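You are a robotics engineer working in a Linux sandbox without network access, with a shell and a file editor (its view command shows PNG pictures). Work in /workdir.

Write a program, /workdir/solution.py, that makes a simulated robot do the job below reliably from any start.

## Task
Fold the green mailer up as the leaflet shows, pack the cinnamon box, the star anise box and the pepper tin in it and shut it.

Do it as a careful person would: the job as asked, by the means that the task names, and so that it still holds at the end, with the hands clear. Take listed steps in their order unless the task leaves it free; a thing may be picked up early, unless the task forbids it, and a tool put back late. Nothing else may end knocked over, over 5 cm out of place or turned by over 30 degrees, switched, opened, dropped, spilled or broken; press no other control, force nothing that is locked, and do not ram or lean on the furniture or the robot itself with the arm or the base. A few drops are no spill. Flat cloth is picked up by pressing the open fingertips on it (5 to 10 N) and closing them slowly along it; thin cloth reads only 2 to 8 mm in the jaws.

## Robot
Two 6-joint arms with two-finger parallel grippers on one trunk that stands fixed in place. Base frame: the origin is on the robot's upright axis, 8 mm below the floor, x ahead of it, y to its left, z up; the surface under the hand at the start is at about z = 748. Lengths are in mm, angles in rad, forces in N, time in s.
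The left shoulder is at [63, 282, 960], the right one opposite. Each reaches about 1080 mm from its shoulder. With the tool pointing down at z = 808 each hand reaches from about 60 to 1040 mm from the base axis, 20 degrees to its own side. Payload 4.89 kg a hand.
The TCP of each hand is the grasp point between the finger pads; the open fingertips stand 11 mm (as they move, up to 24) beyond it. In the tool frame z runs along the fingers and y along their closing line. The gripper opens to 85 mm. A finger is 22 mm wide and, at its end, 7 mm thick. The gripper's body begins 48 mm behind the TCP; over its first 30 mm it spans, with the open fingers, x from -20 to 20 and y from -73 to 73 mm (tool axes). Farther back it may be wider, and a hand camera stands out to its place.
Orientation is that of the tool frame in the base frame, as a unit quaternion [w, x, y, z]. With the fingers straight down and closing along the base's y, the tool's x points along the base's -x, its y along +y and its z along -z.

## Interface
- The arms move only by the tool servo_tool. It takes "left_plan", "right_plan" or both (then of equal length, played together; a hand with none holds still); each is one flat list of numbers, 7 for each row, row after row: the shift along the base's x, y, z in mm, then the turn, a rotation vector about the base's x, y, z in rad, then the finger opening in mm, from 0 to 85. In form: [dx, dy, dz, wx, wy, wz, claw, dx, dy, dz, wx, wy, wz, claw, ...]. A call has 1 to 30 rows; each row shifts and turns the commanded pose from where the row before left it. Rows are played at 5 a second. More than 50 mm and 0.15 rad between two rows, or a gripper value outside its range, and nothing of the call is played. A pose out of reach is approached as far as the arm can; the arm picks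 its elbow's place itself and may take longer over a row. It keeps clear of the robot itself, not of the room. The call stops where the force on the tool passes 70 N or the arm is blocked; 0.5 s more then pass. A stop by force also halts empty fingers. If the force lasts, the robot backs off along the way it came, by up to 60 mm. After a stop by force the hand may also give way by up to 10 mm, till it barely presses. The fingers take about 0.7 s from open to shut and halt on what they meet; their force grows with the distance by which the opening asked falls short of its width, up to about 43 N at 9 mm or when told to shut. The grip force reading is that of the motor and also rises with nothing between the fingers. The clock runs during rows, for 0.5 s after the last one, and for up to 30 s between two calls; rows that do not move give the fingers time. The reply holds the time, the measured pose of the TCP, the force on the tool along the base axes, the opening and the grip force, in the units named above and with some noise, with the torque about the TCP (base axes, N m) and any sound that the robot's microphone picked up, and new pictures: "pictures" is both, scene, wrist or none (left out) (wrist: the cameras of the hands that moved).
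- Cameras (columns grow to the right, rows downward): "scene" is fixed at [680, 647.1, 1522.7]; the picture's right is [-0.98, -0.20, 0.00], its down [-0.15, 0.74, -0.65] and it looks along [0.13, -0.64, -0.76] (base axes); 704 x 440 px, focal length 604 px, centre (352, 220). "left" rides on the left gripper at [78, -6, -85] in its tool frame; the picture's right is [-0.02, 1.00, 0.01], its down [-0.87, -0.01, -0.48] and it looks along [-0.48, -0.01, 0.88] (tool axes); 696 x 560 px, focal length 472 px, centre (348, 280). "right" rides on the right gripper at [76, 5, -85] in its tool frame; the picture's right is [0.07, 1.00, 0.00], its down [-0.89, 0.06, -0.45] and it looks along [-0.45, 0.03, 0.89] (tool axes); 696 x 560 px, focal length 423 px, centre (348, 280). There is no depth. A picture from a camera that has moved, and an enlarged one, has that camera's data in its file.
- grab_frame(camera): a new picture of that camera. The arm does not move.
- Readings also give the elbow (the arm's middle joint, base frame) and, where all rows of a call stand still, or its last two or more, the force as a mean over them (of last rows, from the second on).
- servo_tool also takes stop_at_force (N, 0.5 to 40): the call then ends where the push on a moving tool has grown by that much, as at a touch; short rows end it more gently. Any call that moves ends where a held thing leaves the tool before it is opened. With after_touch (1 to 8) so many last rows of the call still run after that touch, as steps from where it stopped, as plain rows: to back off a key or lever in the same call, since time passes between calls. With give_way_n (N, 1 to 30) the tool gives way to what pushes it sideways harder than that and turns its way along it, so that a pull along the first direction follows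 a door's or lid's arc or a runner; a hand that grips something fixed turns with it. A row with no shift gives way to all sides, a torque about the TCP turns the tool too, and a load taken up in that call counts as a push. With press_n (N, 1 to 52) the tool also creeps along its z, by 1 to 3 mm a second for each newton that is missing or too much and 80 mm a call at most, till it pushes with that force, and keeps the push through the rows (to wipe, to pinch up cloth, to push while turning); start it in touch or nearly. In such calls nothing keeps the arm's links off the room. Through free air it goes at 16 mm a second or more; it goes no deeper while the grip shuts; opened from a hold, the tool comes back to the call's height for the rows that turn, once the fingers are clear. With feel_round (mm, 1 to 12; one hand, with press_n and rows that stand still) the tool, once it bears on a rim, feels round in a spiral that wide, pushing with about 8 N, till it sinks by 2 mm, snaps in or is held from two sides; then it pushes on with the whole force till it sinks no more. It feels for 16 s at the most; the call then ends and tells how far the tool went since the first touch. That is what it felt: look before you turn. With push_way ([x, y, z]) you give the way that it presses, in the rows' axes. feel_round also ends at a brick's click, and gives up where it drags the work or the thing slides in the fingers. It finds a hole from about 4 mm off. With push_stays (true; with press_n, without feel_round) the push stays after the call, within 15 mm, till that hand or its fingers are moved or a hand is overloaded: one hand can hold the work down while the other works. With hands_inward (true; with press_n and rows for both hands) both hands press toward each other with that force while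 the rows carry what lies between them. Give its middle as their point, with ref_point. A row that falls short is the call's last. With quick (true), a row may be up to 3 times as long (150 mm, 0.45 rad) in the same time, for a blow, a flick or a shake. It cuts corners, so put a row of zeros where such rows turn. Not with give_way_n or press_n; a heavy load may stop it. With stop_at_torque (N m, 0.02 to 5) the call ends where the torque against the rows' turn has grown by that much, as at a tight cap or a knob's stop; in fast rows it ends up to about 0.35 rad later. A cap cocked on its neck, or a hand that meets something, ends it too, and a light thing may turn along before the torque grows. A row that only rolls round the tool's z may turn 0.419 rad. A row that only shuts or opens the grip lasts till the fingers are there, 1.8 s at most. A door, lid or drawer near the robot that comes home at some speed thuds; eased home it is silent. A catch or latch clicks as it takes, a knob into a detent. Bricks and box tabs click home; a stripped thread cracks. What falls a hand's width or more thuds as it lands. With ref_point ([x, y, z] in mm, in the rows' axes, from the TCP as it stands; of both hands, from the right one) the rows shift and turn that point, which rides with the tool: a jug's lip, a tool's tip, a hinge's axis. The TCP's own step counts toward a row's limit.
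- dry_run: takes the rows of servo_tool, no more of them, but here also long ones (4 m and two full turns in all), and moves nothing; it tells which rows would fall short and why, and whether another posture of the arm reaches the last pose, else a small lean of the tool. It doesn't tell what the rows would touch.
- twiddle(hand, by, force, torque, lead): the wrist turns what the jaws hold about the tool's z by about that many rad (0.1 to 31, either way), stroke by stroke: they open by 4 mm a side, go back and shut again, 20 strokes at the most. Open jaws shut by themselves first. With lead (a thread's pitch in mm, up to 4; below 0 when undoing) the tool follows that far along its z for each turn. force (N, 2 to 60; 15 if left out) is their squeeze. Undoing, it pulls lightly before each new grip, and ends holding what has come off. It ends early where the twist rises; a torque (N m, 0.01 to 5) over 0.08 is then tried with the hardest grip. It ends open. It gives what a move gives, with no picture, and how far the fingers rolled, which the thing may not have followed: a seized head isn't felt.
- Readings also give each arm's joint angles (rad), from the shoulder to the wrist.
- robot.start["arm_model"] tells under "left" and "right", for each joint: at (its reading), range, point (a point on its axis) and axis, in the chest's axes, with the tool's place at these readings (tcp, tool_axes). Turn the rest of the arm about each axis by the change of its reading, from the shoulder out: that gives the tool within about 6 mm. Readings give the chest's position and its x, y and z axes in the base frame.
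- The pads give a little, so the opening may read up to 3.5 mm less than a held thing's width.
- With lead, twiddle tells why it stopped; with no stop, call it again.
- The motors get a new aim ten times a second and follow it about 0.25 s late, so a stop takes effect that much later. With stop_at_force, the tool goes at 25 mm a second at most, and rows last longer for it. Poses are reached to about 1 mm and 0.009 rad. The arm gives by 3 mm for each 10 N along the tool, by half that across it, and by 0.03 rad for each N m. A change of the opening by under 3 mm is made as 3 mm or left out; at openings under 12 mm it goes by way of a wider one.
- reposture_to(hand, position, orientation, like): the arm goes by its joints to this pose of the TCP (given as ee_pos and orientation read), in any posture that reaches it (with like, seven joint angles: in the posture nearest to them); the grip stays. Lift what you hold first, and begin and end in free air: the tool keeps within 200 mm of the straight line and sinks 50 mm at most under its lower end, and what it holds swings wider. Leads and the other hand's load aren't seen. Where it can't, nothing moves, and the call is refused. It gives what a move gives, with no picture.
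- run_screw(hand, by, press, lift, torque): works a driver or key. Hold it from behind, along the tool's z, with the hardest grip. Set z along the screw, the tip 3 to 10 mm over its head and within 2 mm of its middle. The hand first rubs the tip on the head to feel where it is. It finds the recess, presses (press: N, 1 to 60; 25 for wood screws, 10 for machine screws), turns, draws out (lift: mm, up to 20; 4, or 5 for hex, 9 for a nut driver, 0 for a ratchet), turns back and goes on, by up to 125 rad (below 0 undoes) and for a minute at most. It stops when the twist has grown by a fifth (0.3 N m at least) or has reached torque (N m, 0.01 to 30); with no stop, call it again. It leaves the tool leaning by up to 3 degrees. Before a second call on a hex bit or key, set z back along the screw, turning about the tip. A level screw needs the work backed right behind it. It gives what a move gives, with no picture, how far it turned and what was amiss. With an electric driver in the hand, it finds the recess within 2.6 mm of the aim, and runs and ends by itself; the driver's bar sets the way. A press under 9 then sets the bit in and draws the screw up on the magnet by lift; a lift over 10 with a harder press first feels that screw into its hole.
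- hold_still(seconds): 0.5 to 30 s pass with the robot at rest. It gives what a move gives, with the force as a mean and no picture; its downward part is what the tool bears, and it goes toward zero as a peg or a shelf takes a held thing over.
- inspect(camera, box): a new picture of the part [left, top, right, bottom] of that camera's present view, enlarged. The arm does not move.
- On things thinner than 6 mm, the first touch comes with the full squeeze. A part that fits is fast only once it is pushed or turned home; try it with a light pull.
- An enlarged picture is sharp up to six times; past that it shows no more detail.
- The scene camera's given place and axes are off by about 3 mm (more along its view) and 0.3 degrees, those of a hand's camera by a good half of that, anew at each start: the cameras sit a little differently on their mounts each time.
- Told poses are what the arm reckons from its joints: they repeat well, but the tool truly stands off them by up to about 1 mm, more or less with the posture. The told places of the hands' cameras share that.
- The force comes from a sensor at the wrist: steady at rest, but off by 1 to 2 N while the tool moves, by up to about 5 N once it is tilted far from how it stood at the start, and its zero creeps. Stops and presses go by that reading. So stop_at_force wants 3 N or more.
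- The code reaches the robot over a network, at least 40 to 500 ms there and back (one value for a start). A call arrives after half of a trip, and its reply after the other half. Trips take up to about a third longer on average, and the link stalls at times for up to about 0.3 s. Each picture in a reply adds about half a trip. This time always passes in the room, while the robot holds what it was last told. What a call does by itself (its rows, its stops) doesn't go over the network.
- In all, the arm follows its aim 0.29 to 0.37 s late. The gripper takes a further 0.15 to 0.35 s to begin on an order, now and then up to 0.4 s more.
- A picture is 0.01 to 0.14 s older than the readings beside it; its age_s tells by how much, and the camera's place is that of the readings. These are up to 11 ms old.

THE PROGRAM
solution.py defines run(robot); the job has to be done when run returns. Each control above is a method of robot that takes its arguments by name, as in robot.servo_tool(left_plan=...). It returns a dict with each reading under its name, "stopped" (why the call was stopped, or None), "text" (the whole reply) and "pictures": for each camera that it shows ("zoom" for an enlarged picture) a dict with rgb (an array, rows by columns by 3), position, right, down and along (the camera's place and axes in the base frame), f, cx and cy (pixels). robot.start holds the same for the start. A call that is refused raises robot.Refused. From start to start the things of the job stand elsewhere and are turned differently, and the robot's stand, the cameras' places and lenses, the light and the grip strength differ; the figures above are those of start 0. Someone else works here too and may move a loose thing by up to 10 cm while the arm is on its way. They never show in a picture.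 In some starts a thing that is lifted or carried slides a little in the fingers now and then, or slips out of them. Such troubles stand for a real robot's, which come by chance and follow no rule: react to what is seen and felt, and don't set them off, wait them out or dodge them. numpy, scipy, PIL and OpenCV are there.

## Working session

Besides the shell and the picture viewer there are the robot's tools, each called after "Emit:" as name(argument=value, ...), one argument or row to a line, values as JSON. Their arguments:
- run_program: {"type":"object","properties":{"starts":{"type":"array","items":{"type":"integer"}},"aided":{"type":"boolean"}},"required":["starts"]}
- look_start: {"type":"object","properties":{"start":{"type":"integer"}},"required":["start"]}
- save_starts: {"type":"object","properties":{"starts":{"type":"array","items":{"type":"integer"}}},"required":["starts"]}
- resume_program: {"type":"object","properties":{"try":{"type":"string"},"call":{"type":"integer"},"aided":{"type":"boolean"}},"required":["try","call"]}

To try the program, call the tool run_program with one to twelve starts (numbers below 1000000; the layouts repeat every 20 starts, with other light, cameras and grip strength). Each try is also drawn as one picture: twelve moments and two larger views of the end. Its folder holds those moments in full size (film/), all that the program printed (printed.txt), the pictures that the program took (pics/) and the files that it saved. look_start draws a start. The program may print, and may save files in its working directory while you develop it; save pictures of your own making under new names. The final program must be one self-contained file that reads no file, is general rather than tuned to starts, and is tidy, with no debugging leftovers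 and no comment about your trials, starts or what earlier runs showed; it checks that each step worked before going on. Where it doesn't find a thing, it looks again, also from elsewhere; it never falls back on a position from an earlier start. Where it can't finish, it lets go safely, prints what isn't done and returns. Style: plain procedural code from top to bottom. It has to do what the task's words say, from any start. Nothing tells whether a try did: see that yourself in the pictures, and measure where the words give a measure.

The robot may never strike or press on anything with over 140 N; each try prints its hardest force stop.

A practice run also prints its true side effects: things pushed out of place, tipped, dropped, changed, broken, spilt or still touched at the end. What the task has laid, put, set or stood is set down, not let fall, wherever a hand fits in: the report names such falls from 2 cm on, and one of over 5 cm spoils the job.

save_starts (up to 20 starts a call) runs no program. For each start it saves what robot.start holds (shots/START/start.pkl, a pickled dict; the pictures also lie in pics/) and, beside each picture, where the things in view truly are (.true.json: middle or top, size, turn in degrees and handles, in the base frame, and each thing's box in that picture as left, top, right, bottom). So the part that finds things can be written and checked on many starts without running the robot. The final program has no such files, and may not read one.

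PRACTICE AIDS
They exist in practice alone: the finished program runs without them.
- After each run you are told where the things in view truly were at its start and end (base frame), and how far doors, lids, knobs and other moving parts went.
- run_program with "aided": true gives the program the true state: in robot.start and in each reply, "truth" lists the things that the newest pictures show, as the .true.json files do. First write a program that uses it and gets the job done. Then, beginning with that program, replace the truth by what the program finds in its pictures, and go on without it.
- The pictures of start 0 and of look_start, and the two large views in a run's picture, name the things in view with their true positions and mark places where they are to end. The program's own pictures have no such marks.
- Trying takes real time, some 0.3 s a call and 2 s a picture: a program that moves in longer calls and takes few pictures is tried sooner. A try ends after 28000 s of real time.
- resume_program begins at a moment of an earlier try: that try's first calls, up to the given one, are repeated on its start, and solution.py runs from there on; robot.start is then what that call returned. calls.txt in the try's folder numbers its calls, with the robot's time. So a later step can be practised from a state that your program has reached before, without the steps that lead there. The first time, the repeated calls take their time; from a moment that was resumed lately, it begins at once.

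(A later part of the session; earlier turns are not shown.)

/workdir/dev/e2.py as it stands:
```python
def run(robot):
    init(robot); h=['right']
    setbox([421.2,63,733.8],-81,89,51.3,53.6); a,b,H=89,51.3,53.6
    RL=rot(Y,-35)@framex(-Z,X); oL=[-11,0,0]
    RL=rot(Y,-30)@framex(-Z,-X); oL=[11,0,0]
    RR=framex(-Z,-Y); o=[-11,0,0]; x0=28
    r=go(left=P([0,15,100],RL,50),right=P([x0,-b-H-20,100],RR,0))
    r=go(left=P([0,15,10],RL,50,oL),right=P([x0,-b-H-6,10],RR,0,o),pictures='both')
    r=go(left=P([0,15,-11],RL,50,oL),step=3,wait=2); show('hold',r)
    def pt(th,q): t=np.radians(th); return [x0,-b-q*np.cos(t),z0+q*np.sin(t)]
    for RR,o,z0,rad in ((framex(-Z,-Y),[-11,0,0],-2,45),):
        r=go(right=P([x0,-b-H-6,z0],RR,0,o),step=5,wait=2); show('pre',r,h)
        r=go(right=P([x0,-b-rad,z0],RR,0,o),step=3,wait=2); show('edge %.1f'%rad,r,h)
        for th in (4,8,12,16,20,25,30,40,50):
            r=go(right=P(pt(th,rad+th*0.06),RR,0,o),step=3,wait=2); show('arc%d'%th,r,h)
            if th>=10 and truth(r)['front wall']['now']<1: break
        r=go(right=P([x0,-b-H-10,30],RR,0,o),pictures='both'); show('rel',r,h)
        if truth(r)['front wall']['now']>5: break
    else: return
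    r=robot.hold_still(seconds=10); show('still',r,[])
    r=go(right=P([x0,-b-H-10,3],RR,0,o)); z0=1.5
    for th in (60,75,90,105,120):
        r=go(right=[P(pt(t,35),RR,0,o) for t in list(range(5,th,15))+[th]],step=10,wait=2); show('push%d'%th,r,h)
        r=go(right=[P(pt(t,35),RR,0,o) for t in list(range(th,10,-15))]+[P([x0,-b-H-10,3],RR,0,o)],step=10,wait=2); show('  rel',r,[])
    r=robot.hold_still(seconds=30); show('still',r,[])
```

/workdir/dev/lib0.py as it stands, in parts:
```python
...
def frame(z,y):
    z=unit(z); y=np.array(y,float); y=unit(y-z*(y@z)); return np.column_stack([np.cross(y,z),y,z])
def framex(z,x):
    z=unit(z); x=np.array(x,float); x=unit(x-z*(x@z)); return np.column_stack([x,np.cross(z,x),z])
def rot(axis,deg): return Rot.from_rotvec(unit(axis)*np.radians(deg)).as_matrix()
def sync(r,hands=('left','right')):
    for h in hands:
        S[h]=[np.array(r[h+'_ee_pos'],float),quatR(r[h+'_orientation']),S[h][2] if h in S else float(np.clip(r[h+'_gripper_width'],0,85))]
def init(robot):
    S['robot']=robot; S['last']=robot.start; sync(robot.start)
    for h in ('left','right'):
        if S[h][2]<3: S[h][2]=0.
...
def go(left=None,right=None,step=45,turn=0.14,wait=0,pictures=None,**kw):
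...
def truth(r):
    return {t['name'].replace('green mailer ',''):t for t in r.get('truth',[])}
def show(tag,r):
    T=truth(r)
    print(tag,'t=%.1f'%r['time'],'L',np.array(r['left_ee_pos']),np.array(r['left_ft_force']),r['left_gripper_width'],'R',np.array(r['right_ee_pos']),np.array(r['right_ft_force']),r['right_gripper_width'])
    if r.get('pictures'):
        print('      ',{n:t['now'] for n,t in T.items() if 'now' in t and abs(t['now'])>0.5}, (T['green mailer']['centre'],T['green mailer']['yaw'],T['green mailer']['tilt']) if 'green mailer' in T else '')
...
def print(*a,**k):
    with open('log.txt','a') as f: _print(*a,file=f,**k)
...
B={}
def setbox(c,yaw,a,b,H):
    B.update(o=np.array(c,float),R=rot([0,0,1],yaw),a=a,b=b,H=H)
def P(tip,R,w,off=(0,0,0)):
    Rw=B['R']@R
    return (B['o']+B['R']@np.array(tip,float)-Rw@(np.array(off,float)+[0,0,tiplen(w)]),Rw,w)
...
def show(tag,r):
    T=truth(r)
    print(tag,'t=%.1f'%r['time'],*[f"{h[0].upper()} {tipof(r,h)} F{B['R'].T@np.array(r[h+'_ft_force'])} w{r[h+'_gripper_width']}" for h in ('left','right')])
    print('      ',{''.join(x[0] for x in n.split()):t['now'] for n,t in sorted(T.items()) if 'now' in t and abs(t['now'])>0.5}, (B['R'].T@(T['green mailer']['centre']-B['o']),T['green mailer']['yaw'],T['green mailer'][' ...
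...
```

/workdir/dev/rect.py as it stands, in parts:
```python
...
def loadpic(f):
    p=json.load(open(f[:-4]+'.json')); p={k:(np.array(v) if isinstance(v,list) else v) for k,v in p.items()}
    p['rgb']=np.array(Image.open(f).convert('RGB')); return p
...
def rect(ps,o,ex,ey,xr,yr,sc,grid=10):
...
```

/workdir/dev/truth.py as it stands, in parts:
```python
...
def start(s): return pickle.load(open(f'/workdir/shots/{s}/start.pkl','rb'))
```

```bash
cd /workdir && python3 - <<'E'
s=open('/workdir/dev/e2.py').read()
s=s.replace("RL,50","RL,0").replace("[0,15,","[24,15,").replace("15,-11]","15,-13]").replace("-2,45)","-1.5,46.5)").replace("rad+th*0.06","rad-th*0.04").replace("(4,8,12,16,20,25,30,40,50)","(10,20,30,40,50)").replace("show('edge %.1f'%rad,r,h)","show('edge %.1f'%rad,r)")
open('/workdir/dev/e2.py','w').write(s)
E
cat dev/lib0.py dev/e2.py > solution.py
```

```text
(no output)
```

Emit:
run_program(
  starts=[4],
  aided=true,
)

```text
start 4: the program ran to its end; ended at 96 s after 24 calls; force stops 0; side effects: spice mailer is still touched; picture: runs/011_start4/film.png
truly, at the start (base frame, mm): green mailer middle [421.0, 63.0, 735.0], turned -81.0 degrees; cinnamon box middle [483.0, 298.0, 743.0], turned 33.0 degrees; green mailer inside top [425.0, 64.0, 737.0], turned -81.0 degrees; star anise box middle [474.0, -241.0, 742.0], turned -34.0 degrees; pepper tin middle [335.0, 376.0, 743.0], turned 0.0 degrees; green mailer right back ear middle [514.0, -31.0, 735.0], turned to 0.0 degrees (shut 90.0, open 0.0); green mailer right lid wing middle [590.0, -9.0, 735.0], turned to 0.0 degrees (shut 90.0, open 0.0); green mailer right wall top middle [444.0, -82.0, 735.0], turned to -0.0 degrees (shut 90.0, open 0.0); green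 mailer right inner wall middle [449.0, -111.0, 735.0], turned to -0.0 degrees (shut 90.0, open 0.0); green mailer right outer wall middle [439.0, -52.0, 735.0], turned to -0.0 degrees (shut 90.0, open 0.0); green mailer back wall middle [499.0, 75.0, 735.0], turned to -0.0 degrees (shut 90.0, open 0.0); green mailer lid middle [574.0, 87.0, 735.0], turned to -0.0 degrees (shut 90.0, open 0.0); green mailer right front ear middle [362.0, -56.0, 735.0], turned to -0.0 degrees (shut 90.0, open 0.0); green mailer tuck flap middle [647.0, 99.0, 735.0], turned to -0.0 degrees (shut 90.0, open 0.0); mailer leaflet middle [809.0, 82.0, 866.0], turned -84.0 degrees; green mailer front wall middle [344.0, 51.0, 735.0], turned to 0.0 degrees (shut 90.0, open 0.0)
truly, at the end (base frame, mm): green mailer middle [433.0, 63.0, 735.0], turned -80.0 degrees; cinnamon box middle [483.0, 298.0, 743.0], turned 33.0 degrees; green mailer inside top [437.0, 64.0, 737.0], turned -80.0 degrees; star anise box middle [474.0, -241.0, 742.0], turned -34.0 degrees; green mailer front wall middle [365.0, 52.0, 755.0], turned to 47.2 degrees (shut 90.0, open 0.0); green mailer back wall middle [511.0, 76.0, 735.0], turned to 0.0 degrees (shut 90.0, open 0.0); green mailer right outer wall middle [453.0, -51.0, 735.0], turned to 0.2 degrees (shut 90.0, open 0.0); green mailer right front ear middle [383.0, -54.0, 754.0], turned to 0.0 degrees (shut 90.0, open 0.0); green mailer right back ear middle [527.0, -30.0, 735.0], turned to 0.1 degrees (shut 90.0, open 0.0); green mailer right wall top middle [458.0, -81.0, 735.0], turned to 0.0 degrees (shut 90.0, open 0.0); green mailer left outer wall middle [414.0, 178.0, 735.0], turned to 0.2 degrees (shut 90.0, open 0.0); green mailer left back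 ear middle [492.0, 182.0, 735.0], turned to 0.1 degrees (shut 90.0, open 0.0); green mailer left front ear middle [348.0, 158.0, 754.0], turned to 0.0 degrees (shut 90.0, open 0.0); green mailer lid middle [587.0, 89.0, 735.0], turned to -0.1 degrees (shut 90.0, open 0.0); green mailer right inner wall middle [463.0, -110.0, 735.0], turned to -0.0 degrees (shut 90.0, open 0.0); green mailer left wall top middle [409.0, 208.0, 735.0], turned to 0.0 degrees (shut 90.0, open 0.0)
truly, parts that move: green mailer right back ear turns from 90 (shut) to 0 (open) degrees: 0 at the start, 0 to 0.2 on the way, 0.1 at the end; green mailer right lid wing turns from 90 (shut) to 0 (open) degrees: 0 at the start, 0 to 0 on the way, 0 at the end; green mailer right wall top turns from 90 (shut) to 0 (open) degrees: -0 at the start, -0 to -0 on the way, 0 at the end; green mailer right inner wall turns from 90 (shut) to 0 (open) degrees: -0 at the start, -0 to -0 on the way, -0 at the end; green mailer right outer wall turns from 90 (shut) to 0 (open) degrees: -0 at the start, -0 to 0.2 on the way, 0.2 at the end; green mailer back wall turns from 90 (shut) to 0 (open) degrees: -0 at the start, -0 to -0 on the way, 0 at the end; green mailer lid turns from 90 (shut) to 0 (open) degrees: -0 at the start, -0.1 to -0 on the way, -0.1 at the end; green mailer right front ear turns from 90 (shut) to 0 (open) degrees: -0 at the start, -0 to -0 on the way, 0 at the end
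```

```bash
cd /workdir && d=$(ls -d runs/* | tail -1); cat $d/log.txt
```

```text
hold t=8 L[33.0 14.9 7.7] F[-2.7 -6.1 39.2] R[28.5 -122.4 10.6] F[0.1 -0.1 -0.3]  box -0.0 -0.2 -81
pre t=10 R[28.7 -122.7 -0.5] F[0.1 -0.5 0.1]  box -0.0 -0.2 -81
edge 46.5 t=12 L[32.6 16.9 7.8] F[-4.1 -0.8 38.3] R[28.9 -113.5 -0.4] F[-0.2 -12.4 2.0]  box 0.4 2.8 -81
arc10 t=14 R[28.6 -113.1 5.6] F[1.3 -13.2 -1.8] fw=6 box 0.4 2.8 -81
arc20 t=16 R[28.8 -111.4 12.2] F[0.8 -14.9 -1.6] fw=14 box 0.6 3.8 -81
arc30 t=17 R[29.1 -108.7 20.1] F[2.3 -16.6 0.6] fw=22 box 0.6 3.8 -81
arc40 t=19 R[27.9 -97.1 28.0] F[0.3 -0.6 -0.5] fw=6 box 0.8 4.7 -81
arc50 t=21 R[28.2 -91.1 33.2] F[0.4 -0.4 -0.5] fw=6 box 0.8 4.7 -81
rel t=22 R[28.3 -126.5 30.3] F[0.5 -0.1 -0.4] fw=6 box 0.8 4.7 -81
still t=33 fw=6 box 0.8 4.7 -81
push60 t=37 R[28.7 -88.0 37.3] F[5.0 -27.6 18.5] fw=43 box 1.0 12.8 -80
  rel t=40 fw=14 box 1.0 12.8 -80
push75 t=42 R[27.8 -73.0 36.7] F[-0.8 -6.3 2.6] fw=65 box 1.0 12.8 -80
  rel t=46 fw=31 box 1.0 12.8 -80
push90 t=49 R[27.6 -63.5 38.0] F[0.4 -4.2 1.6] fw=76 box 1.0 12.8 -80
  rel t=52 fw=38 box 1.0 12.8 -80
push105 t=55 R[27.8 -54.1 36.2] F[0.4 -5.8 1.2] fw=86 box 1.0 12.8 -80
  rel t=58 fw=43 box 1.0 12.8 -80
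push120 t=62 R[26.2 -51.2 36.8] F[0.4 -25.7 14.3] fw=89 box 1.0 12.8 -80
  rel t=66 fw=47 box 1.0 12.8 -80
still t=96 fw=47 box 1.8 11.7 -80
```

```bash
cd /workdir && ls runs/011_start4/film; python3 -c "
from PIL import Image
print(Image.open('runs/011_start4/film.png').size)"
```

```text
00_0s.png
01_5s.png
02_10s.png
03_21s.png
04_22s.png
05_33s.png
06_40s.png
07_46s.png
08_52s.png
09_66s.png
10_96s.png
11_96s.png
(1280, 1000)
```

View /workdir/runs/011_start4/film.png

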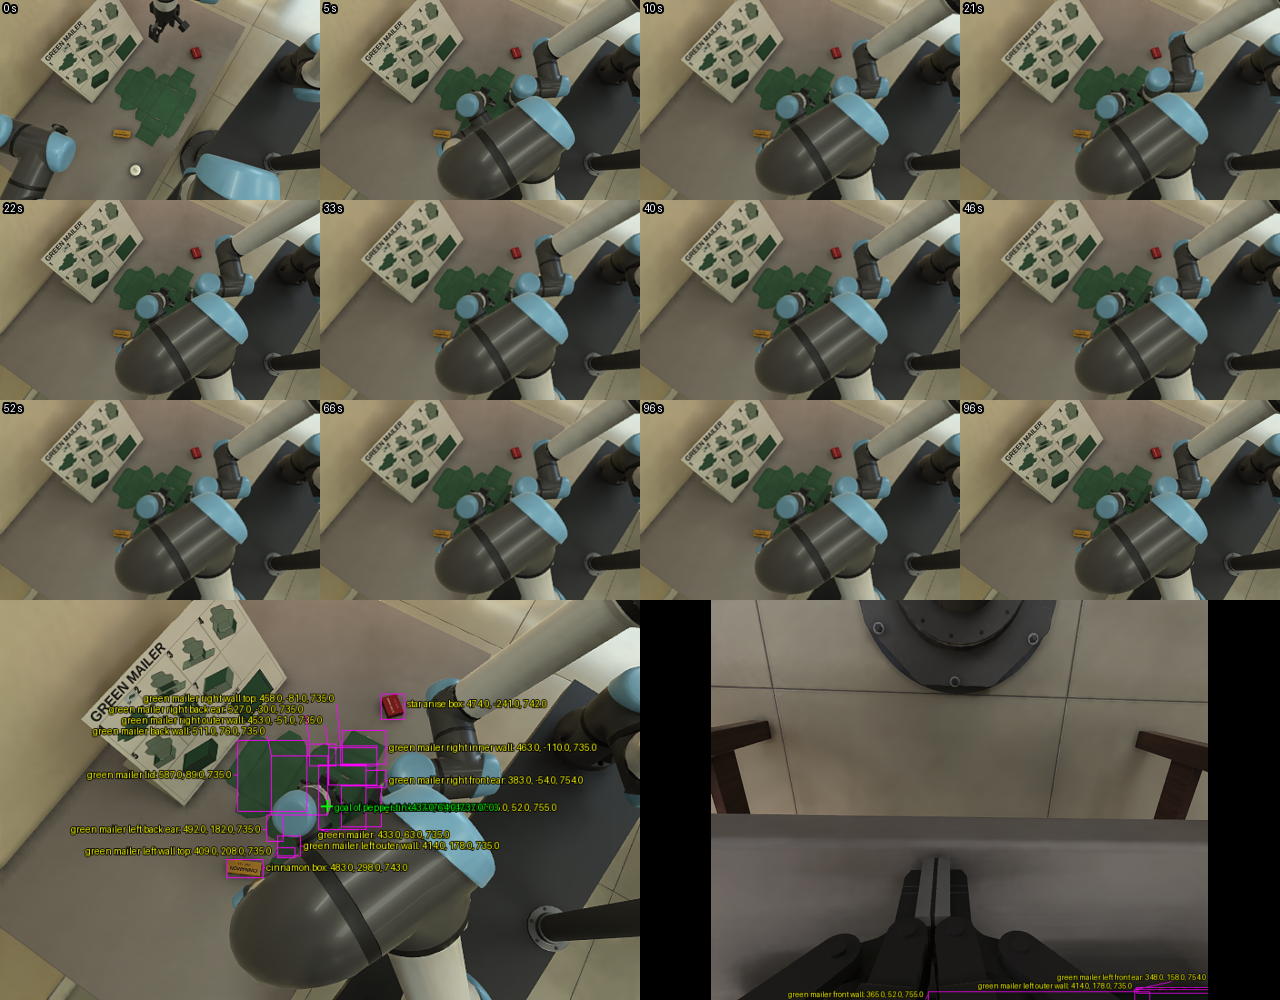

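```bash
cd /workdir && cat > dev/e3.py <<'E'
def run(robot):
    init(robot); h=['right']
    setbox([433,63,733.3],-80,89,51.3,53.6); a,b,H=89,51.3,53.6
    RL=rot(Y,-30)@framex(-Z,-X); oL=[11,0,0]
    RR=framex(-Z,-Y); o=[-11,0,0]; x0=28
    r=go(left=P([0,15,60],RL,0,oL))
    RL=rot(X,-20)@rot(Y,-20)@framex(-Z,Y)
    r=go(left=P([0,45,20],RL,0))
    r=go(left=P([0,45,-5],RL,0),step=4,wait=2,pictures='both'); show('hold',r)
    z0=1.5
    def pt(th,q): t=np.radians(th); return [x0,-b-q*np.cos(t)-1.5*np.sin(t),z0+q*np.sin(t)-1.5*np.cos(t)]
    for th in (90,100,110,120,140,160,172):
        r=go(right=[P(pt(t,42),RR,0,o) for t in list(range(45,th,15))+[th]],step=10,wait=2,pictures='both' if th==110 else None); show('push%d'%th,r)
        if th==110: robot.grab_frame(camera='left')
        F=np.linalg.norm(r['right_ft_force'])
        r=go(right=[P(pt(t,42),RR,0,o) for t in list(range(th,50,-15))]+[P([x0,-b-H-10,30],RR,0,o)],step=10,wait=2); show('  rel',r,[])
        if F>15: break
E
cat dev/lib0.py dev/e3.py > solution.py
```

```text
(no output)
```

Emit:
resume_program(
  try="011_start4",
  call=23,
  aided=true,
)

```text
start 4: the program ran to its end; ended at 122 s after 16 calls; force stops 1, the hardest at 76 N; side effects: spice mailer is still touched; picture: runs/012_start4/film.png
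truly, at the start (base frame, mm): green mailer middle [421.0, 63.0, 735.0], turned -81.0 degrees; cinnamon box middle [483.0, 298.0, 743.0], turned 33.0 degrees; green mailer inside top [425.0, 64.0, 737.0], turned -81.0 degrees; star anise box middle [474.0, -241.0, 742.0], turned -34.0 degrees; pepper tin middle [335.0, 376.0, 743.0], turned 0.0 degrees; green mailer right back ear middle [514.0, -31.0, 735.0], turned to 0.0 degrees (shut 90.0, open 0.0); green mailer right lid wing middle [590.0, -9.0, 735.0], turned to 0.0 degrees (shut 90.0, open 0.0); green mailer right wall top middle [444.0, -82.0, 735.0], turned to -0.0 degrees (shut 90.0, open 0.0); green mailer right inner wall middle [449.0, -111.0, 735.0], turned to -0.0 degrees (shut 90.0, open 0.0); green mailer right outer wall middle [439.0, -52.0, 735.0], turned to -0.0 degrees (shut 90.0, open 0.0); green mailer back wall middle [499.0, 75.0, 735.0], turned to -0.0 degrees (shut 90.0, open 0.0); green mailer lid middle [574.0, 87.0, 735.0], turned to -0.0 degrees (shut 90.0, open 0.0); green mailer right front ear middle [362.0, -56.0, 735.0], turned to -0.0 degrees (shut 90.0, open 0.0); green mailer tuck flap middle [647.0, 99.0, 735.0], turned to -0.0 degrees (shut 90.0, open 0.0); mailer leaflet middle [809.0, 82.0, 866.0], turned -84.0 degrees; green mailer front wall middle [344.0, 51.0, 735.0], turned to 0.0 degrees (shut 90.0, open 0.0)
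truly, at the end (base frame, mm): green mailer middle [437.0, 67.0, 735.0], turned -81.0 degrees; cinnamon box middle [483.0, 298.0, 743.0], turned 33.0 degrees; green mailer inside top [441.0, 68.0, 737.0], turned -81.0 degrees; star anise box middle [474.0, -241.0, 742.0], turned -34.0 degrees; green mailer back wall middle [515.0, 80.0, 735.0], turned to 0.0 degrees (shut 90.0, open 0.0); green mailer front wall middle [382.0, 58.0, 762.0], turned to 80.4 degrees (shut 90.0, open 0.0); green mailer right front ear middle [394.0, -48.0, 760.0], turned to -14.1 degrees (shut 90.0, open 0.0); green mailer lid middle [590.0, 92.0, 735.0], turned to -0.0 degrees (shut 90.0, open 0.0); green mailer right back ear middle [531.0, -27.0, 735.0], turned to 0.2 degrees (shut 90.0, open 0.0); green mailer left outer wall middle [419.0, 182.0, 735.0], turned to 0.4 degrees (shut 90.0, open 0.0); green mailer right outer wall middle [456.0, -47.0, 735.0], turned to 0.2 degrees (shut 90.0, open 0.0); green mailer left front ear middle [360.0, 163.0, 760.0], turned to -14.1 degrees (shut 90.0, open 0.0); green mailer left lid wing middle [575.0, 188.0, 735.0], turned to 0.0 degrees (shut 90.0, open 0.0); green mailer left wall top middle [414.0, 212.0, 736.0], turned to 0.0 degrees (shut 90.0, open 0.0); green mailer right lid wing middle [606.0, -4.0, 735.0], turned to 0.0 degrees (shut 90.0, open 0.0); green mailer right wall top middle [461.0, -77.0, 735.0], turned to -0.0 degrees (shut 90.0, open 0.0)
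truly, parts that move: green mailer right back ear turns from 90 (shut) to 0 (open) degrees: 0 at the start, 0 to 0.2 on the way, 0.2 at the end; green mailer right lid wing turns from 90 (shut) to 0 (open) degrees: 0 at the start, 0 to 0 on the way, 0 at the end; green mailer right wall top turns from 90 (shut) to 0 (open) degrees: -0 at the start, -0 to -0 on the way, -0 at the end; green mailer right inner wall turns from 90 (shut) to 0 (open) degrees: -0 at the start, -0 to -0 on the way, -0 at the end; green mailer right outer wall turns from 90 (shut) to 0 (open) degrees: -0 at the start, -0 to 0.2 on the way, 0.2 at the end; green mailer back wall turns from 90 (shut) to 0 (open) degrees: -0 at the start, -0 to 1.5 on the way, 0 at the end; green mailer lid turns from 90 (shut) to 0 (open) degrees: -0 at the start, -0.1 to -0 on the way, -0 at the end; green mailer right front ear turns from 90 (shut) to 0 (open) degrees: -0 at the start, -29.3 to -0 on the way, -14.1 at the end
```

```bash
cd /workdir && d=$(ls -d runs/* | tail -1); cat $d/log.txt
```

```text
   STOPPED stopped in row 8 (left hand): the force on the tool passed its limit at 76 N (the readings are from after the stop); the commanded pose is now the measured one
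hold t=72 L[0.6 41.2 7.1] F[-1.9 -0.7 7.1] R[23.7 -137.6 3.4] F[0.1 -0.1 -0.4] fw=47 box -3.8 1.7 -81
push90 t=76 L[0.8 41.4 7.1] F[-1.6 0.9 6.7] R[28.0 -64.6 43.6] F[-0.2 -3.6 0.7] bw=2 fw=86 box -3.8 1.7 -81
  rel t=79 fw=48 box -3.8 1.7 -81
push100 t=83 L[0.8 41.5 7.1] F[-0.1 1.9 5.7] R[28.3 -58.0 43.5] F[-0.1 -4.4 0.6] bw=1 fw=95 box -3.6 2.7 -81
  rel t=86 fw=51 box -3.8 1.7 -81
push110 t=90 L[0.7 41.4 7.1] F[-0.4 2.0 5.8] R[28.6 -50.7 41.8] F[1.0 -4.4 0.4] bw=1 fw=106 box -3.8 1.7 -81
  rel t=94 fw=57 box -3.8 1.7 -81
push120 t=98 L[0.7 41.4 7.1] F[-0.6 2.0 6.2] R[28.5 -43.5 38.3] F[1.1 -4.0 1.2] bw=1 fw=117 box -3.8 1.7 -81
  rel t=102 fw=63 box -3.8 1.7 -81
push140 t=107 L[0.6 41.4 7.1] F[-0.2 2.0 5.1] R[28.8 -32.0 30.7] F[1.4 -4.9 2.7] fw=135 lfe=-2 rfe=-2 box -3.6 2.7 -81
  rel t=111 fw=72 lfe=-1 rfe=-1 box -3.6 2.7 -81
push160 t=116 L[0.5 41.3 7.1] F[-0.7 2.4 5.3] R[28.2 -23.6 23.9] F[4.0 -7.2 15.3] fw=148 lfe=-29 rfe=-29 box -3.2 4.6 -81
  rel t=121 fw=80 lfe=-14 rfe=-14 box -3.2 4.6 -81
```

```bash
cd /workdir
cat > dev/kin.py <<'E'
import numpy as np, pickle
from scipy.spatial.transform import Rotation as Rot
AM=pickle.load(open('/workdir/shots/0/start.pkl','rb'))['arm_model']
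CH=np.array([0,0,960.]); IDX=[0,1,3,4,5,6]
def rv(w):
    t=np.linalg.norm(w)
    if t<1e-12: return np.eye(3)
    k=w/t; K=np.array([[0,-k[2],k[1]],[k[2],0,-k[0]],[-k[1],k[0],0]]); return np.eye(3)+np.sin(t)*K+(1-np.cos(t))*K@K
def fk(h,q):
    m=AM[h]; R=np.eye(3); t=CH.copy(); pts=[];axs=[]
    for j,i in enumerate(IDX):
        p=np.array(m['point'][i]); ax=np.array(m['axis'][i]); pts.append(R@p+t); axs.append(R@ax)
        Q=rv(ax*(q[j]-m['at'][i])); t=t+R@(p-Q@p); R=R@Q
    return R@np.array(m['tcp'])+t, R@np.array(m['tool_axes']).T, np.array(pts), np.array(axs)
def ik(h,p,R,q=None):
    m=AM[h]; lo,hi=np.array(m['range'])[IDX].T
    q=np.array(m['at'])[IDX] if q is None else q.copy()
    for it in range(120):
        c,Rc,pts,axs=fk(h,q)
        e=np.r_[(p-c)/300,Rot.from_matrix(R@Rc.T).as_rotvec()]
        if np.linalg.norm(e)<1e-4: return q,True
        J=np.vstack([np.cross(axs,c-pts).T/300,axs.T])
        d=np.linalg.solve(J.T@J+1e-4*np.eye(6),J.T@e); d*=min(1,0.2/np.abs(d).max()); q=np.clip(q+d,lo,hi)
    return q,False
def tiplen(w): return 11+np.sqrt(57.5**2-(37-(85-w)/2)**2)-44
def hand_boxes(w):
    T=tiplen(w); o=w/2; L=[]
    for s in (1,-1):
        def add(n,x,y0,y1,z0,z1): L.append((n,[-x,min(s*y0,s*y1),z0],[x,max(s*y0,s*y1),z1]))
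        add('pad',11,o,o+6.5,T-37,T); add('back',8,o+6,o+12.5,T-43,T-6); add('knuckle',14,o+2,o+29,T-56,T-42)
        top=60+4*w/85
        for k in range(4):
            z1=T-56+(-72-(T-56))*k/4; z0=T-56+(-72-(T-56))*(k+1)/4
            add('link',20,max(2,o+2-(o-5)*(k+1)/3),max(o+29+(top-o-29)*min(1,(k+1.6)/4),o+29+(top-o-29)*k/4),z0,z1)
    L+=[('palm',[-20,-45,-90],[20,45,-48]),('body',[-42,-30,-200],[42,30,-88]),('body',[-30,-42,-200],[30,42,-88]),('box',[-60,-20,-112],[-33,20,-70]),('cam',[66,-22,-112],[105,22,-72])]
    return L
def boxpts(lo,hi,step=7):
    g=[np.linspace(l,u,max(2,int((u-l)/step)+2)) for l,u in zip(lo,hi)]
    P=np.stack(np.meshgrid(*g),-1).reshape(-1,3); return P[((P==lo)|(P==hi)).any(1)]
_c={}
def hand_pts(w):
    k=round(w)
    if k not in _c:
        L=hand_boxes(k); ps=[boxpts(np.array(l,float),np.array(u,float)) for n,l,u in L]
        _c[k]=(np.vstack(ps),np.concatenate([[n]*len(p) for (n,_,_),p in zip(L,ps)]))
    return _c[k]
def dist_to_hand(P,pose,skip=()):
    Q=(P-pose[0])@pose[1]; best=(1e9,'',0)
    for n,l,u in hand_boxes(pose[2]):
        if n in skip: continue
        d=np.maximum(np.array(l)-Q,Q-np.array(u)); d=np.linalg.norm(np.maximum(d,0),axis=1)+np.minimum(d.max(1),0)
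        i=d.argmin()
        if d[i]<best[0]: best=(d[i],n,i)
    return best
def hands_gap(A,Bp):
    P,n=hand_pts(A[2]); d=dist_to_hand(P@A[1].T+A[0],Bp); return round(d[0],1),str(n[d[2]]),d[1]
def arm_balls(h,q):
    c,R,p,ax=fk(h,q); z=R[:,2]; w3=c-242*z; u=(w3-p[4])/100
    seg=[(c-110*z,c-265*z,43),(w3,p[4]-25*u,43),(p[4],p[3],45),(p[3],p[2],48),(p[2],p[1]+(p[2]-p[0]),62)]
    return np.vstack([np.c_[np.linspace(s,e,12),[r]*12] for s,e,r in seg])
def arms_gap(ql,qr):
    A=arm_balls('left',ql);Bb=arm_balls('right',qr)
    return (np.linalg.norm(A[:,None,:3]-Bb[None,:,:3],axis=2)-A[:,None,3]-Bb[None,:,3]).min()
def lowest(pose,skip=('pad','back')):
    P,n=hand_pts(pose[2]); z=(P@pose[1].T+pose[0])[:,2]+1e3*np.isin(n,skip); return round(z.min(),1),str(n[z.argmin()])
E
cd dev && python3 - <<'E'
from kin import *
from lib0 import *
from lib0 import _print as print
from rect import *
import glob
for x in (350,800):
  setbox([x,0,735],-90,89,51.3,53.6); a,b,H=89,51.3,53.6
  for name,RL,w,tip in (('camfront',rot(Y,-30)@framex(-Z,-Y),0,[0,5,5]),('camunder',rot(Y,-30)@framex(-Z,-X),60,[-15,0,8]),('camtop',rot(Y,-45)@framex(-Z,X),60,[-15,0,10]),('camback',rot(Y,-30)@framex(-Z,Y),0,[5,10,5])):
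    L=P(tip,RL,w); 
    for t in (0,40):
        R=P([30,-b-H*np.cos(np.radians(t)),H*np.sin(np.radians(t))],rot(X,5+t/2)@framex(-Z,X),85,[0,42.5,0])
        ql,ok=ik('left',*L[:2]); qr,ok2=ik('right',*R[:2])
        print(x,name,t,ok,ok2,hands_gap(L,R),round(arms_gap(ql,qr)),lowest(L),ql.round(2)[[2,5]],qr.round(2)[[2,5]])
o=[rect([loadpic(f'/workdir/runs/003_start4/pics/{n}_zoom.png')],[449.5,199.6,951],[1,0,0],[0,0,1],(-115,85),(0,260),2.5) for n in ('012','016','018')]
Image.fromarray(np.hstack(o)).save('v.png')
E
```

```text
350 camfront 0 True True (np.float64(-0.9), 'cam', 'box') 39 (np.float64(761.9), 'knuckle') [2.4 0.5] [ 2.3 -0.8]
350 camfront 40 True True (np.float64(9.5), 'link', 'pad') 66 (np.float64(761.9), 'knuckle') [2.4 0.5] [ 2.4 -0.7]
350 camunder 0 True True (np.float64(5.6), 'link', 'box') 46 (np.float64(769.3), 'cam') [ 2.5 -1.1] [ 2.3 -0.8]
350 camunder 40 True True (np.float64(22.1), 'box', 'link') 71 (np.float64(769.3), 'cam') [ 2.5 -1.1] [ 2.4 -0.7]
350 camtop 0 True True (np.float64(12.2), 'cam', 'body') 70 (np.float64(764.8), 'knuckle') [2.5 1.9] [ 2.3 -0.8]
350 camtop 40 True True (np.float64(15.2), 'cam', 'link') 96 (np.float64(764.8), 'knuckle') [2.5 1.9] [ 2.4 -0.7]
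350 camback 0 True True (np.float64(-2.9), 'link', 'link') 38 (np.float64(761.9), 'knuckle') [ 2.4 -2.6] [ 2.3 -0.8]
350 camback 40 True True (np.float64(6.1), 'link', 'pad') 67 (np.float64(761.9), 'knuckle') [ 2.4 -2.6] [ 2.4 -0.7]
800 camfront 0 True True (np.float64(-0.9), 'cam', 'box') 39 (np.float64(761.9), 'knuckle') [1.1 0.2] [ 1.3 -1.2]
800 camfront 40 True True (np.float64(9.5), 'link', 'pad') 66 (np.float64(761.9), 'knuckle') [1.1 0.2] [ 1.5 -1.2]
800 camunder 0 True True (np.float64(5.6), 'link', 'box') 46 (np.float64(769.3), 'cam') [ 1.2 -1.4] [ 1.3 -1.2]
800 camunder 40 True True (np.float64(22.1), 'box', 'link') 71 (np.float64(769.3), 'cam') [ 1.2 -1.4] [ 1.5 -1.2]
800 camtop 0 True True (np.float64(12.2), 'cam', 'body') 70 (np.float64(764.8), 'knuckle') [1.2 1.7] [ 1.3 -1.2]
800 camtop 40 True True (np.float64(15.2), 'cam', 'link') 96 (np.float64(764.8), 'knuckle') [1.2 1.7] [ 1.5 -1.2]
800 camback 0 True True (np.float64(-2.9), 'link', 'link') 38 (np.float64(761.9), 'knuckle') [ 1.1 -2.9] [ 1.3 -1.2]
800 camback 40 True True (np.float64(6.1), 'link', 'pad') 67 (np.float64(761.9), 'knuckle') [ 1.1 -2.9] [ 1.5 -1.2]
```

View /workdir/dev/v.png

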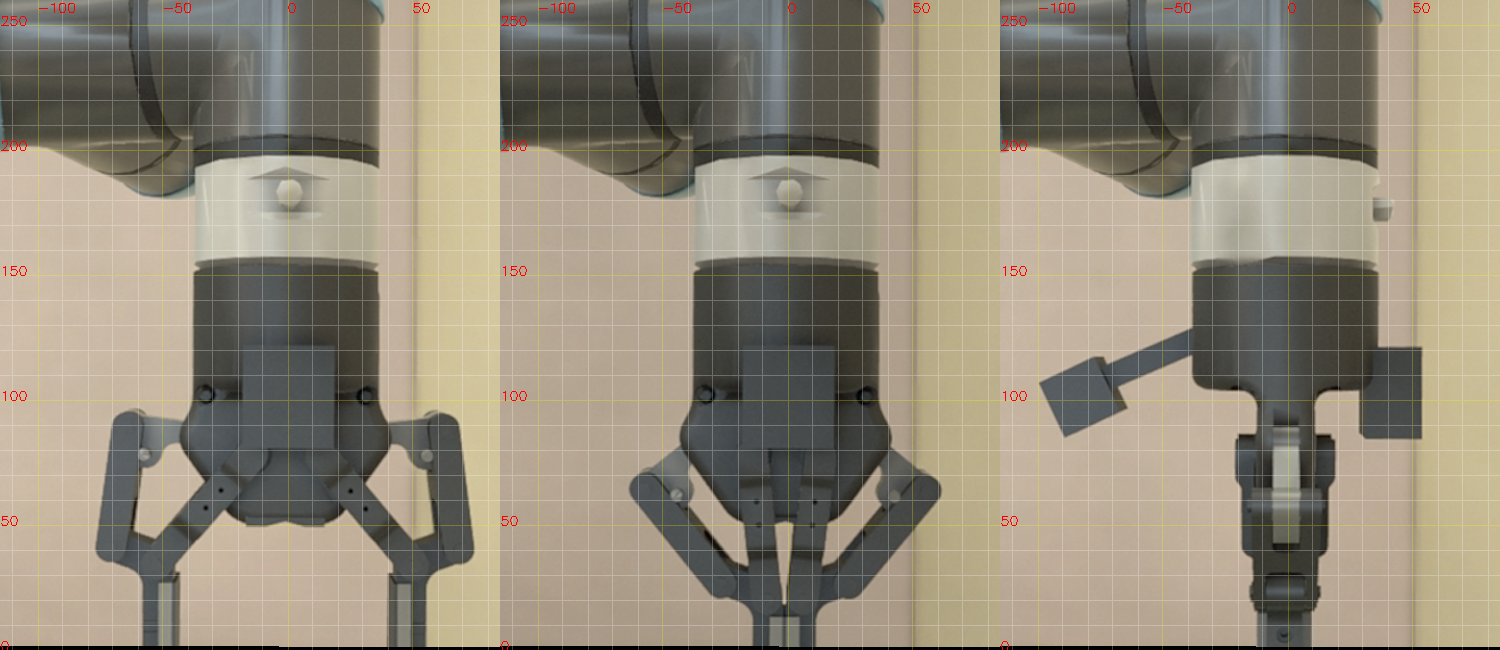

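```bash
cd /workdir && python3 - <<'E'
s=open('dev/kin.py').read()
i=s.index("    L+=[('palm'"); j=s.index("\n",i)
s=s[:i]+"    L+=[('palm',[-20,-43,-103],[20,43,-65]),('palm',[-15,-22,-70],[15,22,-48]),('drv',[-13,-50-18*w/85,-78-17*w/85],[13,50+18*w/85,-65]),('body',[-38,-24,-200],[38,24,-102]),('body',[-24,-38,-200],[24,38,-102]),('box',[-55,-18,-121],[-29,18,-83]),('cam',[64,-20,-118],[102,20,-83]),('stalk',[38,-9,-130],[70,9,-104])]"+s[j:]
s=s.replace("return round(d[0],1)","return round(float(d[0]),1)").replace("round(z.min(),1)","round(float(z.min()),1)")
open('dev/kin.py','w').write(s)
E
cat >> dev/lib0.py <<'E'
def boxfromtruth(r):
    T=truth(r); m=T['green mailer']; c=np.array(m['centre']); yaw=m['yaw']; Hs=[]
    for s in ('left','right'):
        if s+' inner wall' in T: Hs.append(np.linalg.norm(T[s+' inner wall']['pivot']-c)-7.3)
        if s+' wall top' in T: Hs.append(np.linalg.norm(T[s+' wall top']['pivot']-c))
    a=m['size'][0]/2+.2
    setbox([c[0],c[1],m['foot_top_z'][0]-.3],yaw,a,m['size'][1]/2+.1,np.mean(Hs)-a)
    print('box',B['o'],yaw,B['a'],B['b'],B['H']); return B['a'],B['b'],B['H']
def retrack(r):
    m=truth(r)['green mailer']; B['o'][:2]=m['centre'][:2]; B['R']=rot(Z,m['yaw'])
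def cs(d): return np.cos(np.radians(d)),np.sin(np.radians(d))
def support(R,n,w,which=(1,-1),back=True):
    pts=[[x,s*(w/2+y),z] for s in which for x,y,z in ([(11,0,0),(-11,0,0),(11,6.5,0),(-11,6.5,0)]+[(6.5,12.5,-7),(-6.5,12.5,-7)]*back)]
    pts=np.array(pts); d=pts@(R.T@n); return pts[d>d.max()-.01].mean(0)
E
cat > dev/e4.py <<'E'
def run(robot):
    init(robot); h=['right']
    c=np.array(truth(robot.start)['green mailer']['centre']); D=frame(-Z,Y)
    r=go(right=(c+[20,-60,300],rot(Y,25)@D),left=([500,330,1050],D),pictures='wrist')
    a,b,H=boxfromtruth(r)
    RL=rot(Y,-30)@framex(-Z,-X); oL=[11,0,0]; x0=28; o=[0,42.5,0]
    RR=lambda l: rot(X,l)@framex(-Z,X)
    def pt(th,q,x=x0): c,s=cs(th); return [x,-b-q*c-1.5*s,1.5+q*s-1.5*c]
    r=go(left=P([-25,-5,60],RL,60,oL),right=P([x0,-b-H-6,60],RR(4),85,o))
    r=go(left=P([-25,-5,8],RL,60,oL),right=P([x0,-b-H-6,8],RR(4),85,o))
    r=go(left=P([-25,-5,-9],RL,60,oL),right=P([x0,-b-H-4,-1],RR(4),85,o),step=1.5,wait=2); show('hold',r)
    r=go(right=(None,),press_n=10,push_way=list(B['R']@Y),wait=4); show('edge',r,h); print(r['text'].split('\n')[-2:])
    for k in range(3):
        r=robot.servo_tool(right_plan=[0,0,2,0,0,0,85]*6,press_n=10,push_way=list(B['R']@Y)); show('up',r,h)
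        if truth(r)['front wall']['now']<2: break
    sync(r,h)
    r=go(right=P(pt(35,H+15),RR(4),85,o)); show('rel',r,h); retrack(r)
    if truth(r)['front wall']['now']<8: return
    r=go(right=P(pt(4,H+12,45),RR(30),85,o),left=P([-25,-5,15],RL,60,oL))
    r=go(left=P([-55,25,8],RL,0,oL),wait=2)
    r=go(left=P([-55,25,-7],RL,0,oL),step=2)
    def push(t): 
        c,s=cs(t); return P(pt(t,H-12,45),RR(30),85,support(RR(30),np.array([0,s,c]),85,[1],False) if t>60 else o)
    for th,wt in ((100,0),(100,25),(150,0),(165,0)):
        r=go(right=[push(t) for t in list(range(8,th,12))+[th]],step=10,wait=2); show('push%d'%th,r,h)
        if wt: r=robot.hold_still(seconds=wt); show('held',r,h)
        r=go(right=[push(t) for t in range(th,30,-15)],step=20,wait=2); show('  rel',r,[])
    retrack(r); fw=truth(r)['front wall']['now']
    RV=framex(-Z,-Y); W=rot(X,90-fw)
    def ear(t):
        c,s=cs(t); q=np.array([30*c+14*s,30*s-14*c,H-32]); return P(np.array([a-3.6,-b,1.5])+W@q,RV,0)
    r=go(right=P([a,-b-70,H+30],RV,0)); r=go(right=ear(-50))
    for th in (90,140,170,185,200):
        r=go(right=[ear(t) for t in list(range(-40,th,20))+[th]],step=12,wait=2); show('ear%d'%th,r,h)
        r=go(right=[ear(t) for t in range(th,-40,-25)],step=20,wait=2); show('  rel',r,[])
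E
cat dev/lib0.py dev/e4.py > solution.py
```

```text
(no output)
```

Emit:
run_program(
  starts=[15,14],
  aided=true,
)

```text
start 15: the program ran to its end; ended at 18 s after 8 calls; force stops 0; side effects: spice mailer is still touched; picture: runs/013_start15/film.png
truly, at the start (base frame, mm): green mailer middle [434.0, -64.0, 734.0], turned -93.0 degrees; cinnamon box middle [566.0, 238.0, 742.0], turned 101.0 degrees; green mailer inside top [438.0, -65.0, 736.0], turned -93.0 degrees; star anise box middle [513.0, 370.0, 741.0], turned -126.0 degrees; pepper tin middle [419.0, -296.0, 741.0], turned -52.0 degrees; green mailer right lid wing middle [583.0, -170.0, 734.0], turned to 0.0 degrees (shut 90.0, open 0.0); green mailer tuck flap middle [661.0, -77.0, 734.0], turned to -0.0 degrees (shut 90.0, open 0.0); green mailer right back ear middle [505.0, -177.0, 734.0], turned to 0.0 degrees (shut 90.0, open 0.0); green mailer lid middle [588.0, -73.0, 734.0], turned to -0.0 degrees (shut 90.0, open 0.0); mailer leaflet middle [822.0, 5.0, 865.0], turned -92.0 degrees; green mailer back wall middle [512.0, -69.0, 734.0], turned to -0.0 degrees (shut 90.0, open 0.0); green mailer right inner wall middle [424.0, -240.0, 734.0], turned to -0.0 degrees (shut 90.0, open 0.0); green mailer right wall top middle [426.0, -211.0, 734.0], turned to -0.0 degrees (shut 90.0, open 0.0); green mailer right outer wall middle [427.0, -181.0, 734.0], turned to -0.0 degrees (shut 90.0, open 0.0); green mailer left lid wing middle [594.0, 24.0, 734.0], turned to 0.0 degrees (shut 90.0, open 0.0); green mailer left inner wall middle [443.0, 111.0, 734.0], turned to -0.0 degrees (shut 90.0, open 0.0)
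truly, at the end (base frame, mm): green mailer middle [436.0, -64.0, 734.0], turned -92.0 degrees; cinnamon box middle [566.0, 238.0, 742.0], turned 101.0 degrees; star anise box middle [513.0, 370.0, 741.0], turned -126.0 degrees; green mailer front wall middle [358.0, -61.0, 734.0], turned to 0.1 degrees (shut 90.0, open 0.0); green mailer back wall middle [514.0, -67.0, 734.0], turned to 0.0 degrees (shut 90.0, open 0.0); green mailer left outer wall middle [440.0, 52.0, 734.0], turned to 0.1 degrees (shut 90.0, open 0.0); green mailer right front ear middle [354.0, -169.0, 734.0], turned to 0.0 degrees (shut 90.0, open 0.0); green mailer left front ear middle [363.0, 48.0, 734.0], turned to 0.0 degrees (shut 90.0, open 0.0); green mailer left back ear middle [517.0, 41.0, 734.0], turned to 0.0 degrees (shut 90.0, open 0.0); green mailer right outer wall middle [431.0, -180.0, 734.0], turned to 0.1 degrees (shut 90.0, open 0.0); green mailer left wall top middle [442.0, 82.0, 734.0], turned to -0.0 degrees (shut 90.0, open 0.0); green mailer left inner wall middle [443.0, 112.0, 734.0], turned to -0.0 degrees (shut 90.0, open 0.0); green mailer lid middle [590.0, -71.0, 734.0], turned to -0.0 degrees (shut 90.0, open 0.0); green mailer left lid wing middle [595.0, 27.0, 734.0], turned to 0.0 degrees (shut 90.0, open 0.0); green mailer right lid wing middle [586.0, -168.0, 734.0], turned to 0.0 degrees (shut 90.0, open 0.0); green mailer tuck flap middle [663.0, -74.0, 734.0], turned to -0.0 degrees (shut 90.0, open 0.0)
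truly, parts that move: green mailer right lid wing turns from 90 (shut) to 0 (open) degrees: 0 at the start, 0 to 0 on the way, 0 at the end; green mailer tuck flap turns from 90 (shut) to 0 (open) degrees: -0 at the start, -0 to -0 on the way, -0 at the end; green mailer right back ear turns from 90 (shut) to 0 (open) degrees: 0 at the start, 0 to 0 on the way, 0 at the end; green mailer lid turns from 90 (shut) to 0 (open) degrees: -0 at the start, -0 to -0 on the way, -0 at the end; green mailer back wall turns from 90 (shut) to 0 (open) degrees: -0 at the start, -0 to -0 on the way, 0 at the end; green mailer right inner wall turns from 90 (shut) to 0 (open) degrees: -0 at the start, -0 to -0 on the way, -0 at the end; green mailer right wall top turns from 90 (shut) to 0 (open) degrees: -0 at the start, -0 to -0 on the way, 0 at the end; green mailer right outer wall turns from 90 (shut) to 0 (open) degrees: -0 at the start, -0 to 0.1 on the way, 0.1 at the end

start 14: the program ran to its end; ended at 16 s after 8 calls; force stops 0; side effects: spice mailer is still touched; picture: runs/013_start14/film.png
truly, at the start (base frame, mm): green mailer middle [662.0, 26.0, 732.0], turned -88.0 degrees; cinnamon box middle [748.0, -293.0, 740.0], turned 147.0 degrees; green mailer inside top [667.0, 26.0, 733.0], turned -88.0 degrees; star anise box middle [857.0, 236.0, 739.0], turned -5.0 degrees; pepper tin middle [625.0, 286.0, 739.0], turned 14.0 degrees; green mailer left inner wall middle [656.0, 220.0, 732.0], turned to -0.0 degrees (shut 90.0, open 0.0); green mailer left front ear middle [575.0, 139.0, 732.0], turned to -0.0 degrees (shut 90.0, open 0.0); green mailer left wall top middle [657.0, 187.0, 732.0], turned to -0.0 degrees (shut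 90.0, open 0.0); green mailer left outer wall middle [658.0, 153.0, 732.0], turned to -0.0 degrees (shut 90.0, open 0.0); green mailer left back ear middle [742.0, 144.0, 732.0], turned to 0.0 degrees (shut 90.0, open 0.0); green mailer front wall middle [578.0, 24.0, 732.0], turned to 0.0 degrees (shut 90.0, open 0.0); green mailer right inner wall middle [668.0, -168.0, 732.0], turned to -0.0 degrees (shut 90.0, open 0.0); green mailer right front ear middle [582.0, -92.0, 732.0], turned to -0.0 degrees (shut 90.0, open 0.0); green mailer right wall top middle [667.0, -134.0, 732.0], turned to -0.0 degrees (shut 90.0, open 0.0); green mailer right outer wall middle [666.0, -100.0, 732.0], turned to -0.0 degrees (shut 90.0, open 0.0); green mailer back wall middle [747.0, 29.0, 732.0], turned to -0.0 degrees (shut 90.0, open 0.0)
truly, at the end (base frame, mm): green mailer middle [664.0, 27.0, 732.0], turned -88.0 degrees; cinnamon box middle [748.0, -293.0, 740.0], turned 147.0 degrees; green mailer inside top [668.0, 27.0, 733.0], turned -88.0 degrees; star anise box middle [857.0, 236.0, 739.0], turned -5.0 degrees; pepper tin middle [625.0, 286.0, 739.0], turned 14.0 degrees; green mailer front wall middle [579.0, 23.0, 732.0], turned to 0.1 degrees (shut 90.0, open 0.0); green mailer back wall middle [749.0, 30.0, 732.0], turned to -0.0 degrees (shut 90.0, open 0.0); green mailer right front ear middle [585.0, -92.0, 732.0], turned to 0.0 degrees (shut 90.0, open 0.0); green mailer left outer wall middle [659.0, 153.0, 732.0], turned to 0.0 degrees (shut 90.0, open 0.0); green mailer left front ear middle [576.0, 139.0, 732.0], turned to 0.0 degrees (shut 90.0, open 0.0); green mailer left back ear middle [743.0, 146.0, 732.0], turned to 0.0 degrees (shut 90.0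, open 0.0); green mailer right outer wall middle [669.0, -100.0, 732.0], turned to 0.0 degrees (shut 90.0, open 0.0); green mailer left wall top middle [658.0, 187.0, 732.0], turned to -0.0 degrees (shut 90.0, open 0.0); green mailer right wall top middle [670.0, -134.0, 732.0], turned to -0.0 degrees (shut 90.0, open 0.0); green mailer right back ear middle [752.0, -85.0, 732.0], turned to 0.0 degrees (shut 90.0, open 0.0); green mailer left inner wall middle [656.0, 221.0, 732.0], turned to -0.0 degrees (shut 90.0, open 0.0)
truly, parts that move: green mailer left inner wall turns from 90 (shut) to 0 (open) degrees: -0 at the start, -0 to -0 on the way, -0 at the end; green mailer left front ear turns from 90 (shut) to 0 (open) degrees: -0 at the start, -0 to -0 on the way, 0 at the end; green mailer left wall top turns from 90 (shut) to 0 (open) degrees: -0 at the start, -0 to -0 on the way, -0 at the end; green mailer left outer wall turns from 90 (shut) to 0 (open) degrees: -0 at the start, -0 to 0.1 on the way, 0 at the end; green mailer left back ear turns from 90 (shut) to 0 (open) degrees: 0 at the start, 0 to 0 on the way, 0 at the end; green mailer front wall turns from 90 (shut) to 0 (open) degrees: 0 at the start, 0 to 8.5 on the way, 0.1 at the end; green mailer right inner wall turns from 90 (shut) to 0 (open) degrees: -0 at the start, -0 to -0 on the way, -0 at the end; green mailer right front ear turns from 90 (shut) to 0 (open) degrees: -0 at the start, -0 to -0 on the way, 0 at the end
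```

```bash
cd /workdir && for d in $(ls -d runs/* | tail -2); do cat $d/log.txt; done
```

```text
box [662.   26.  729.7] -88.0 95.7 54.1 61.22789973276157
hold t=9 L[-15.5 -4.3 7.8] F[3.0 -2.7 21.5] R[28.8 -77.0 3.3] F[0.2 0.5 2.5]  box 0.0 0.0 -88
edge t=11 R[28.6 -72.1 3.2] F[0.9 -8.1 4.0]  box 0.0 1.0 -88
['chest position: [-0.6, -0.2, 960.0]', 'chest axes: [[1.0, 0.0, 0.0008], [0.0, 1.0, 0.0001], [-0.0008, -0.0001, 1.0]]']
up t=13 R[28.7 -69.8 12.8] F[-0.9 -6.8 -2.2] fw=8 box -0.9 2.0 -88
up t=15 R[28.4 -61.3 26.5] F[0.3 -0.8 -0.6]  box -0.9 2.0 -88
rel t=16 R[28.3 -75.5 46.4] F[0.2 -0.2 -0.3]  box -0.9 2.0 -88
box [434.  -64.  732.7] -93.0 89.7 51.6 53.36839162601693
hold t=11 L[-14.9 -5.0 7.6] F[-0.4 -1.5 26.2] R[27.9 -67.1 2.5] F[-1.0 -1.6 4.0]  box 0.0 0.0 -93
edge t=13 R[28.1 -61.9 2.1] F[0.1 -7.8 4.6]  box 0.0 0.0 -93
['chest position: [-0.5, 0.1, 959.8]', 'chest axes: [[1.0, 0.0, 0.0006], [0.0, 1.0, 0.0], [-0.0006, 0.0, 1.0]]']
up t=15 R[28.5 -59.5 11.5] F[-1.0 -6.5 -2.2] fw=9 box -0.1 1.0 -92
up t=17 R[28.2 -51.7 25.5] F[-0.2 0.1 -0.6]  box -0.1 2.0 -92
rel t=18 R[28.2 -65.7 42.3] F[-0.2 0.4 0.1]  box -0.1 2.0 -92
```

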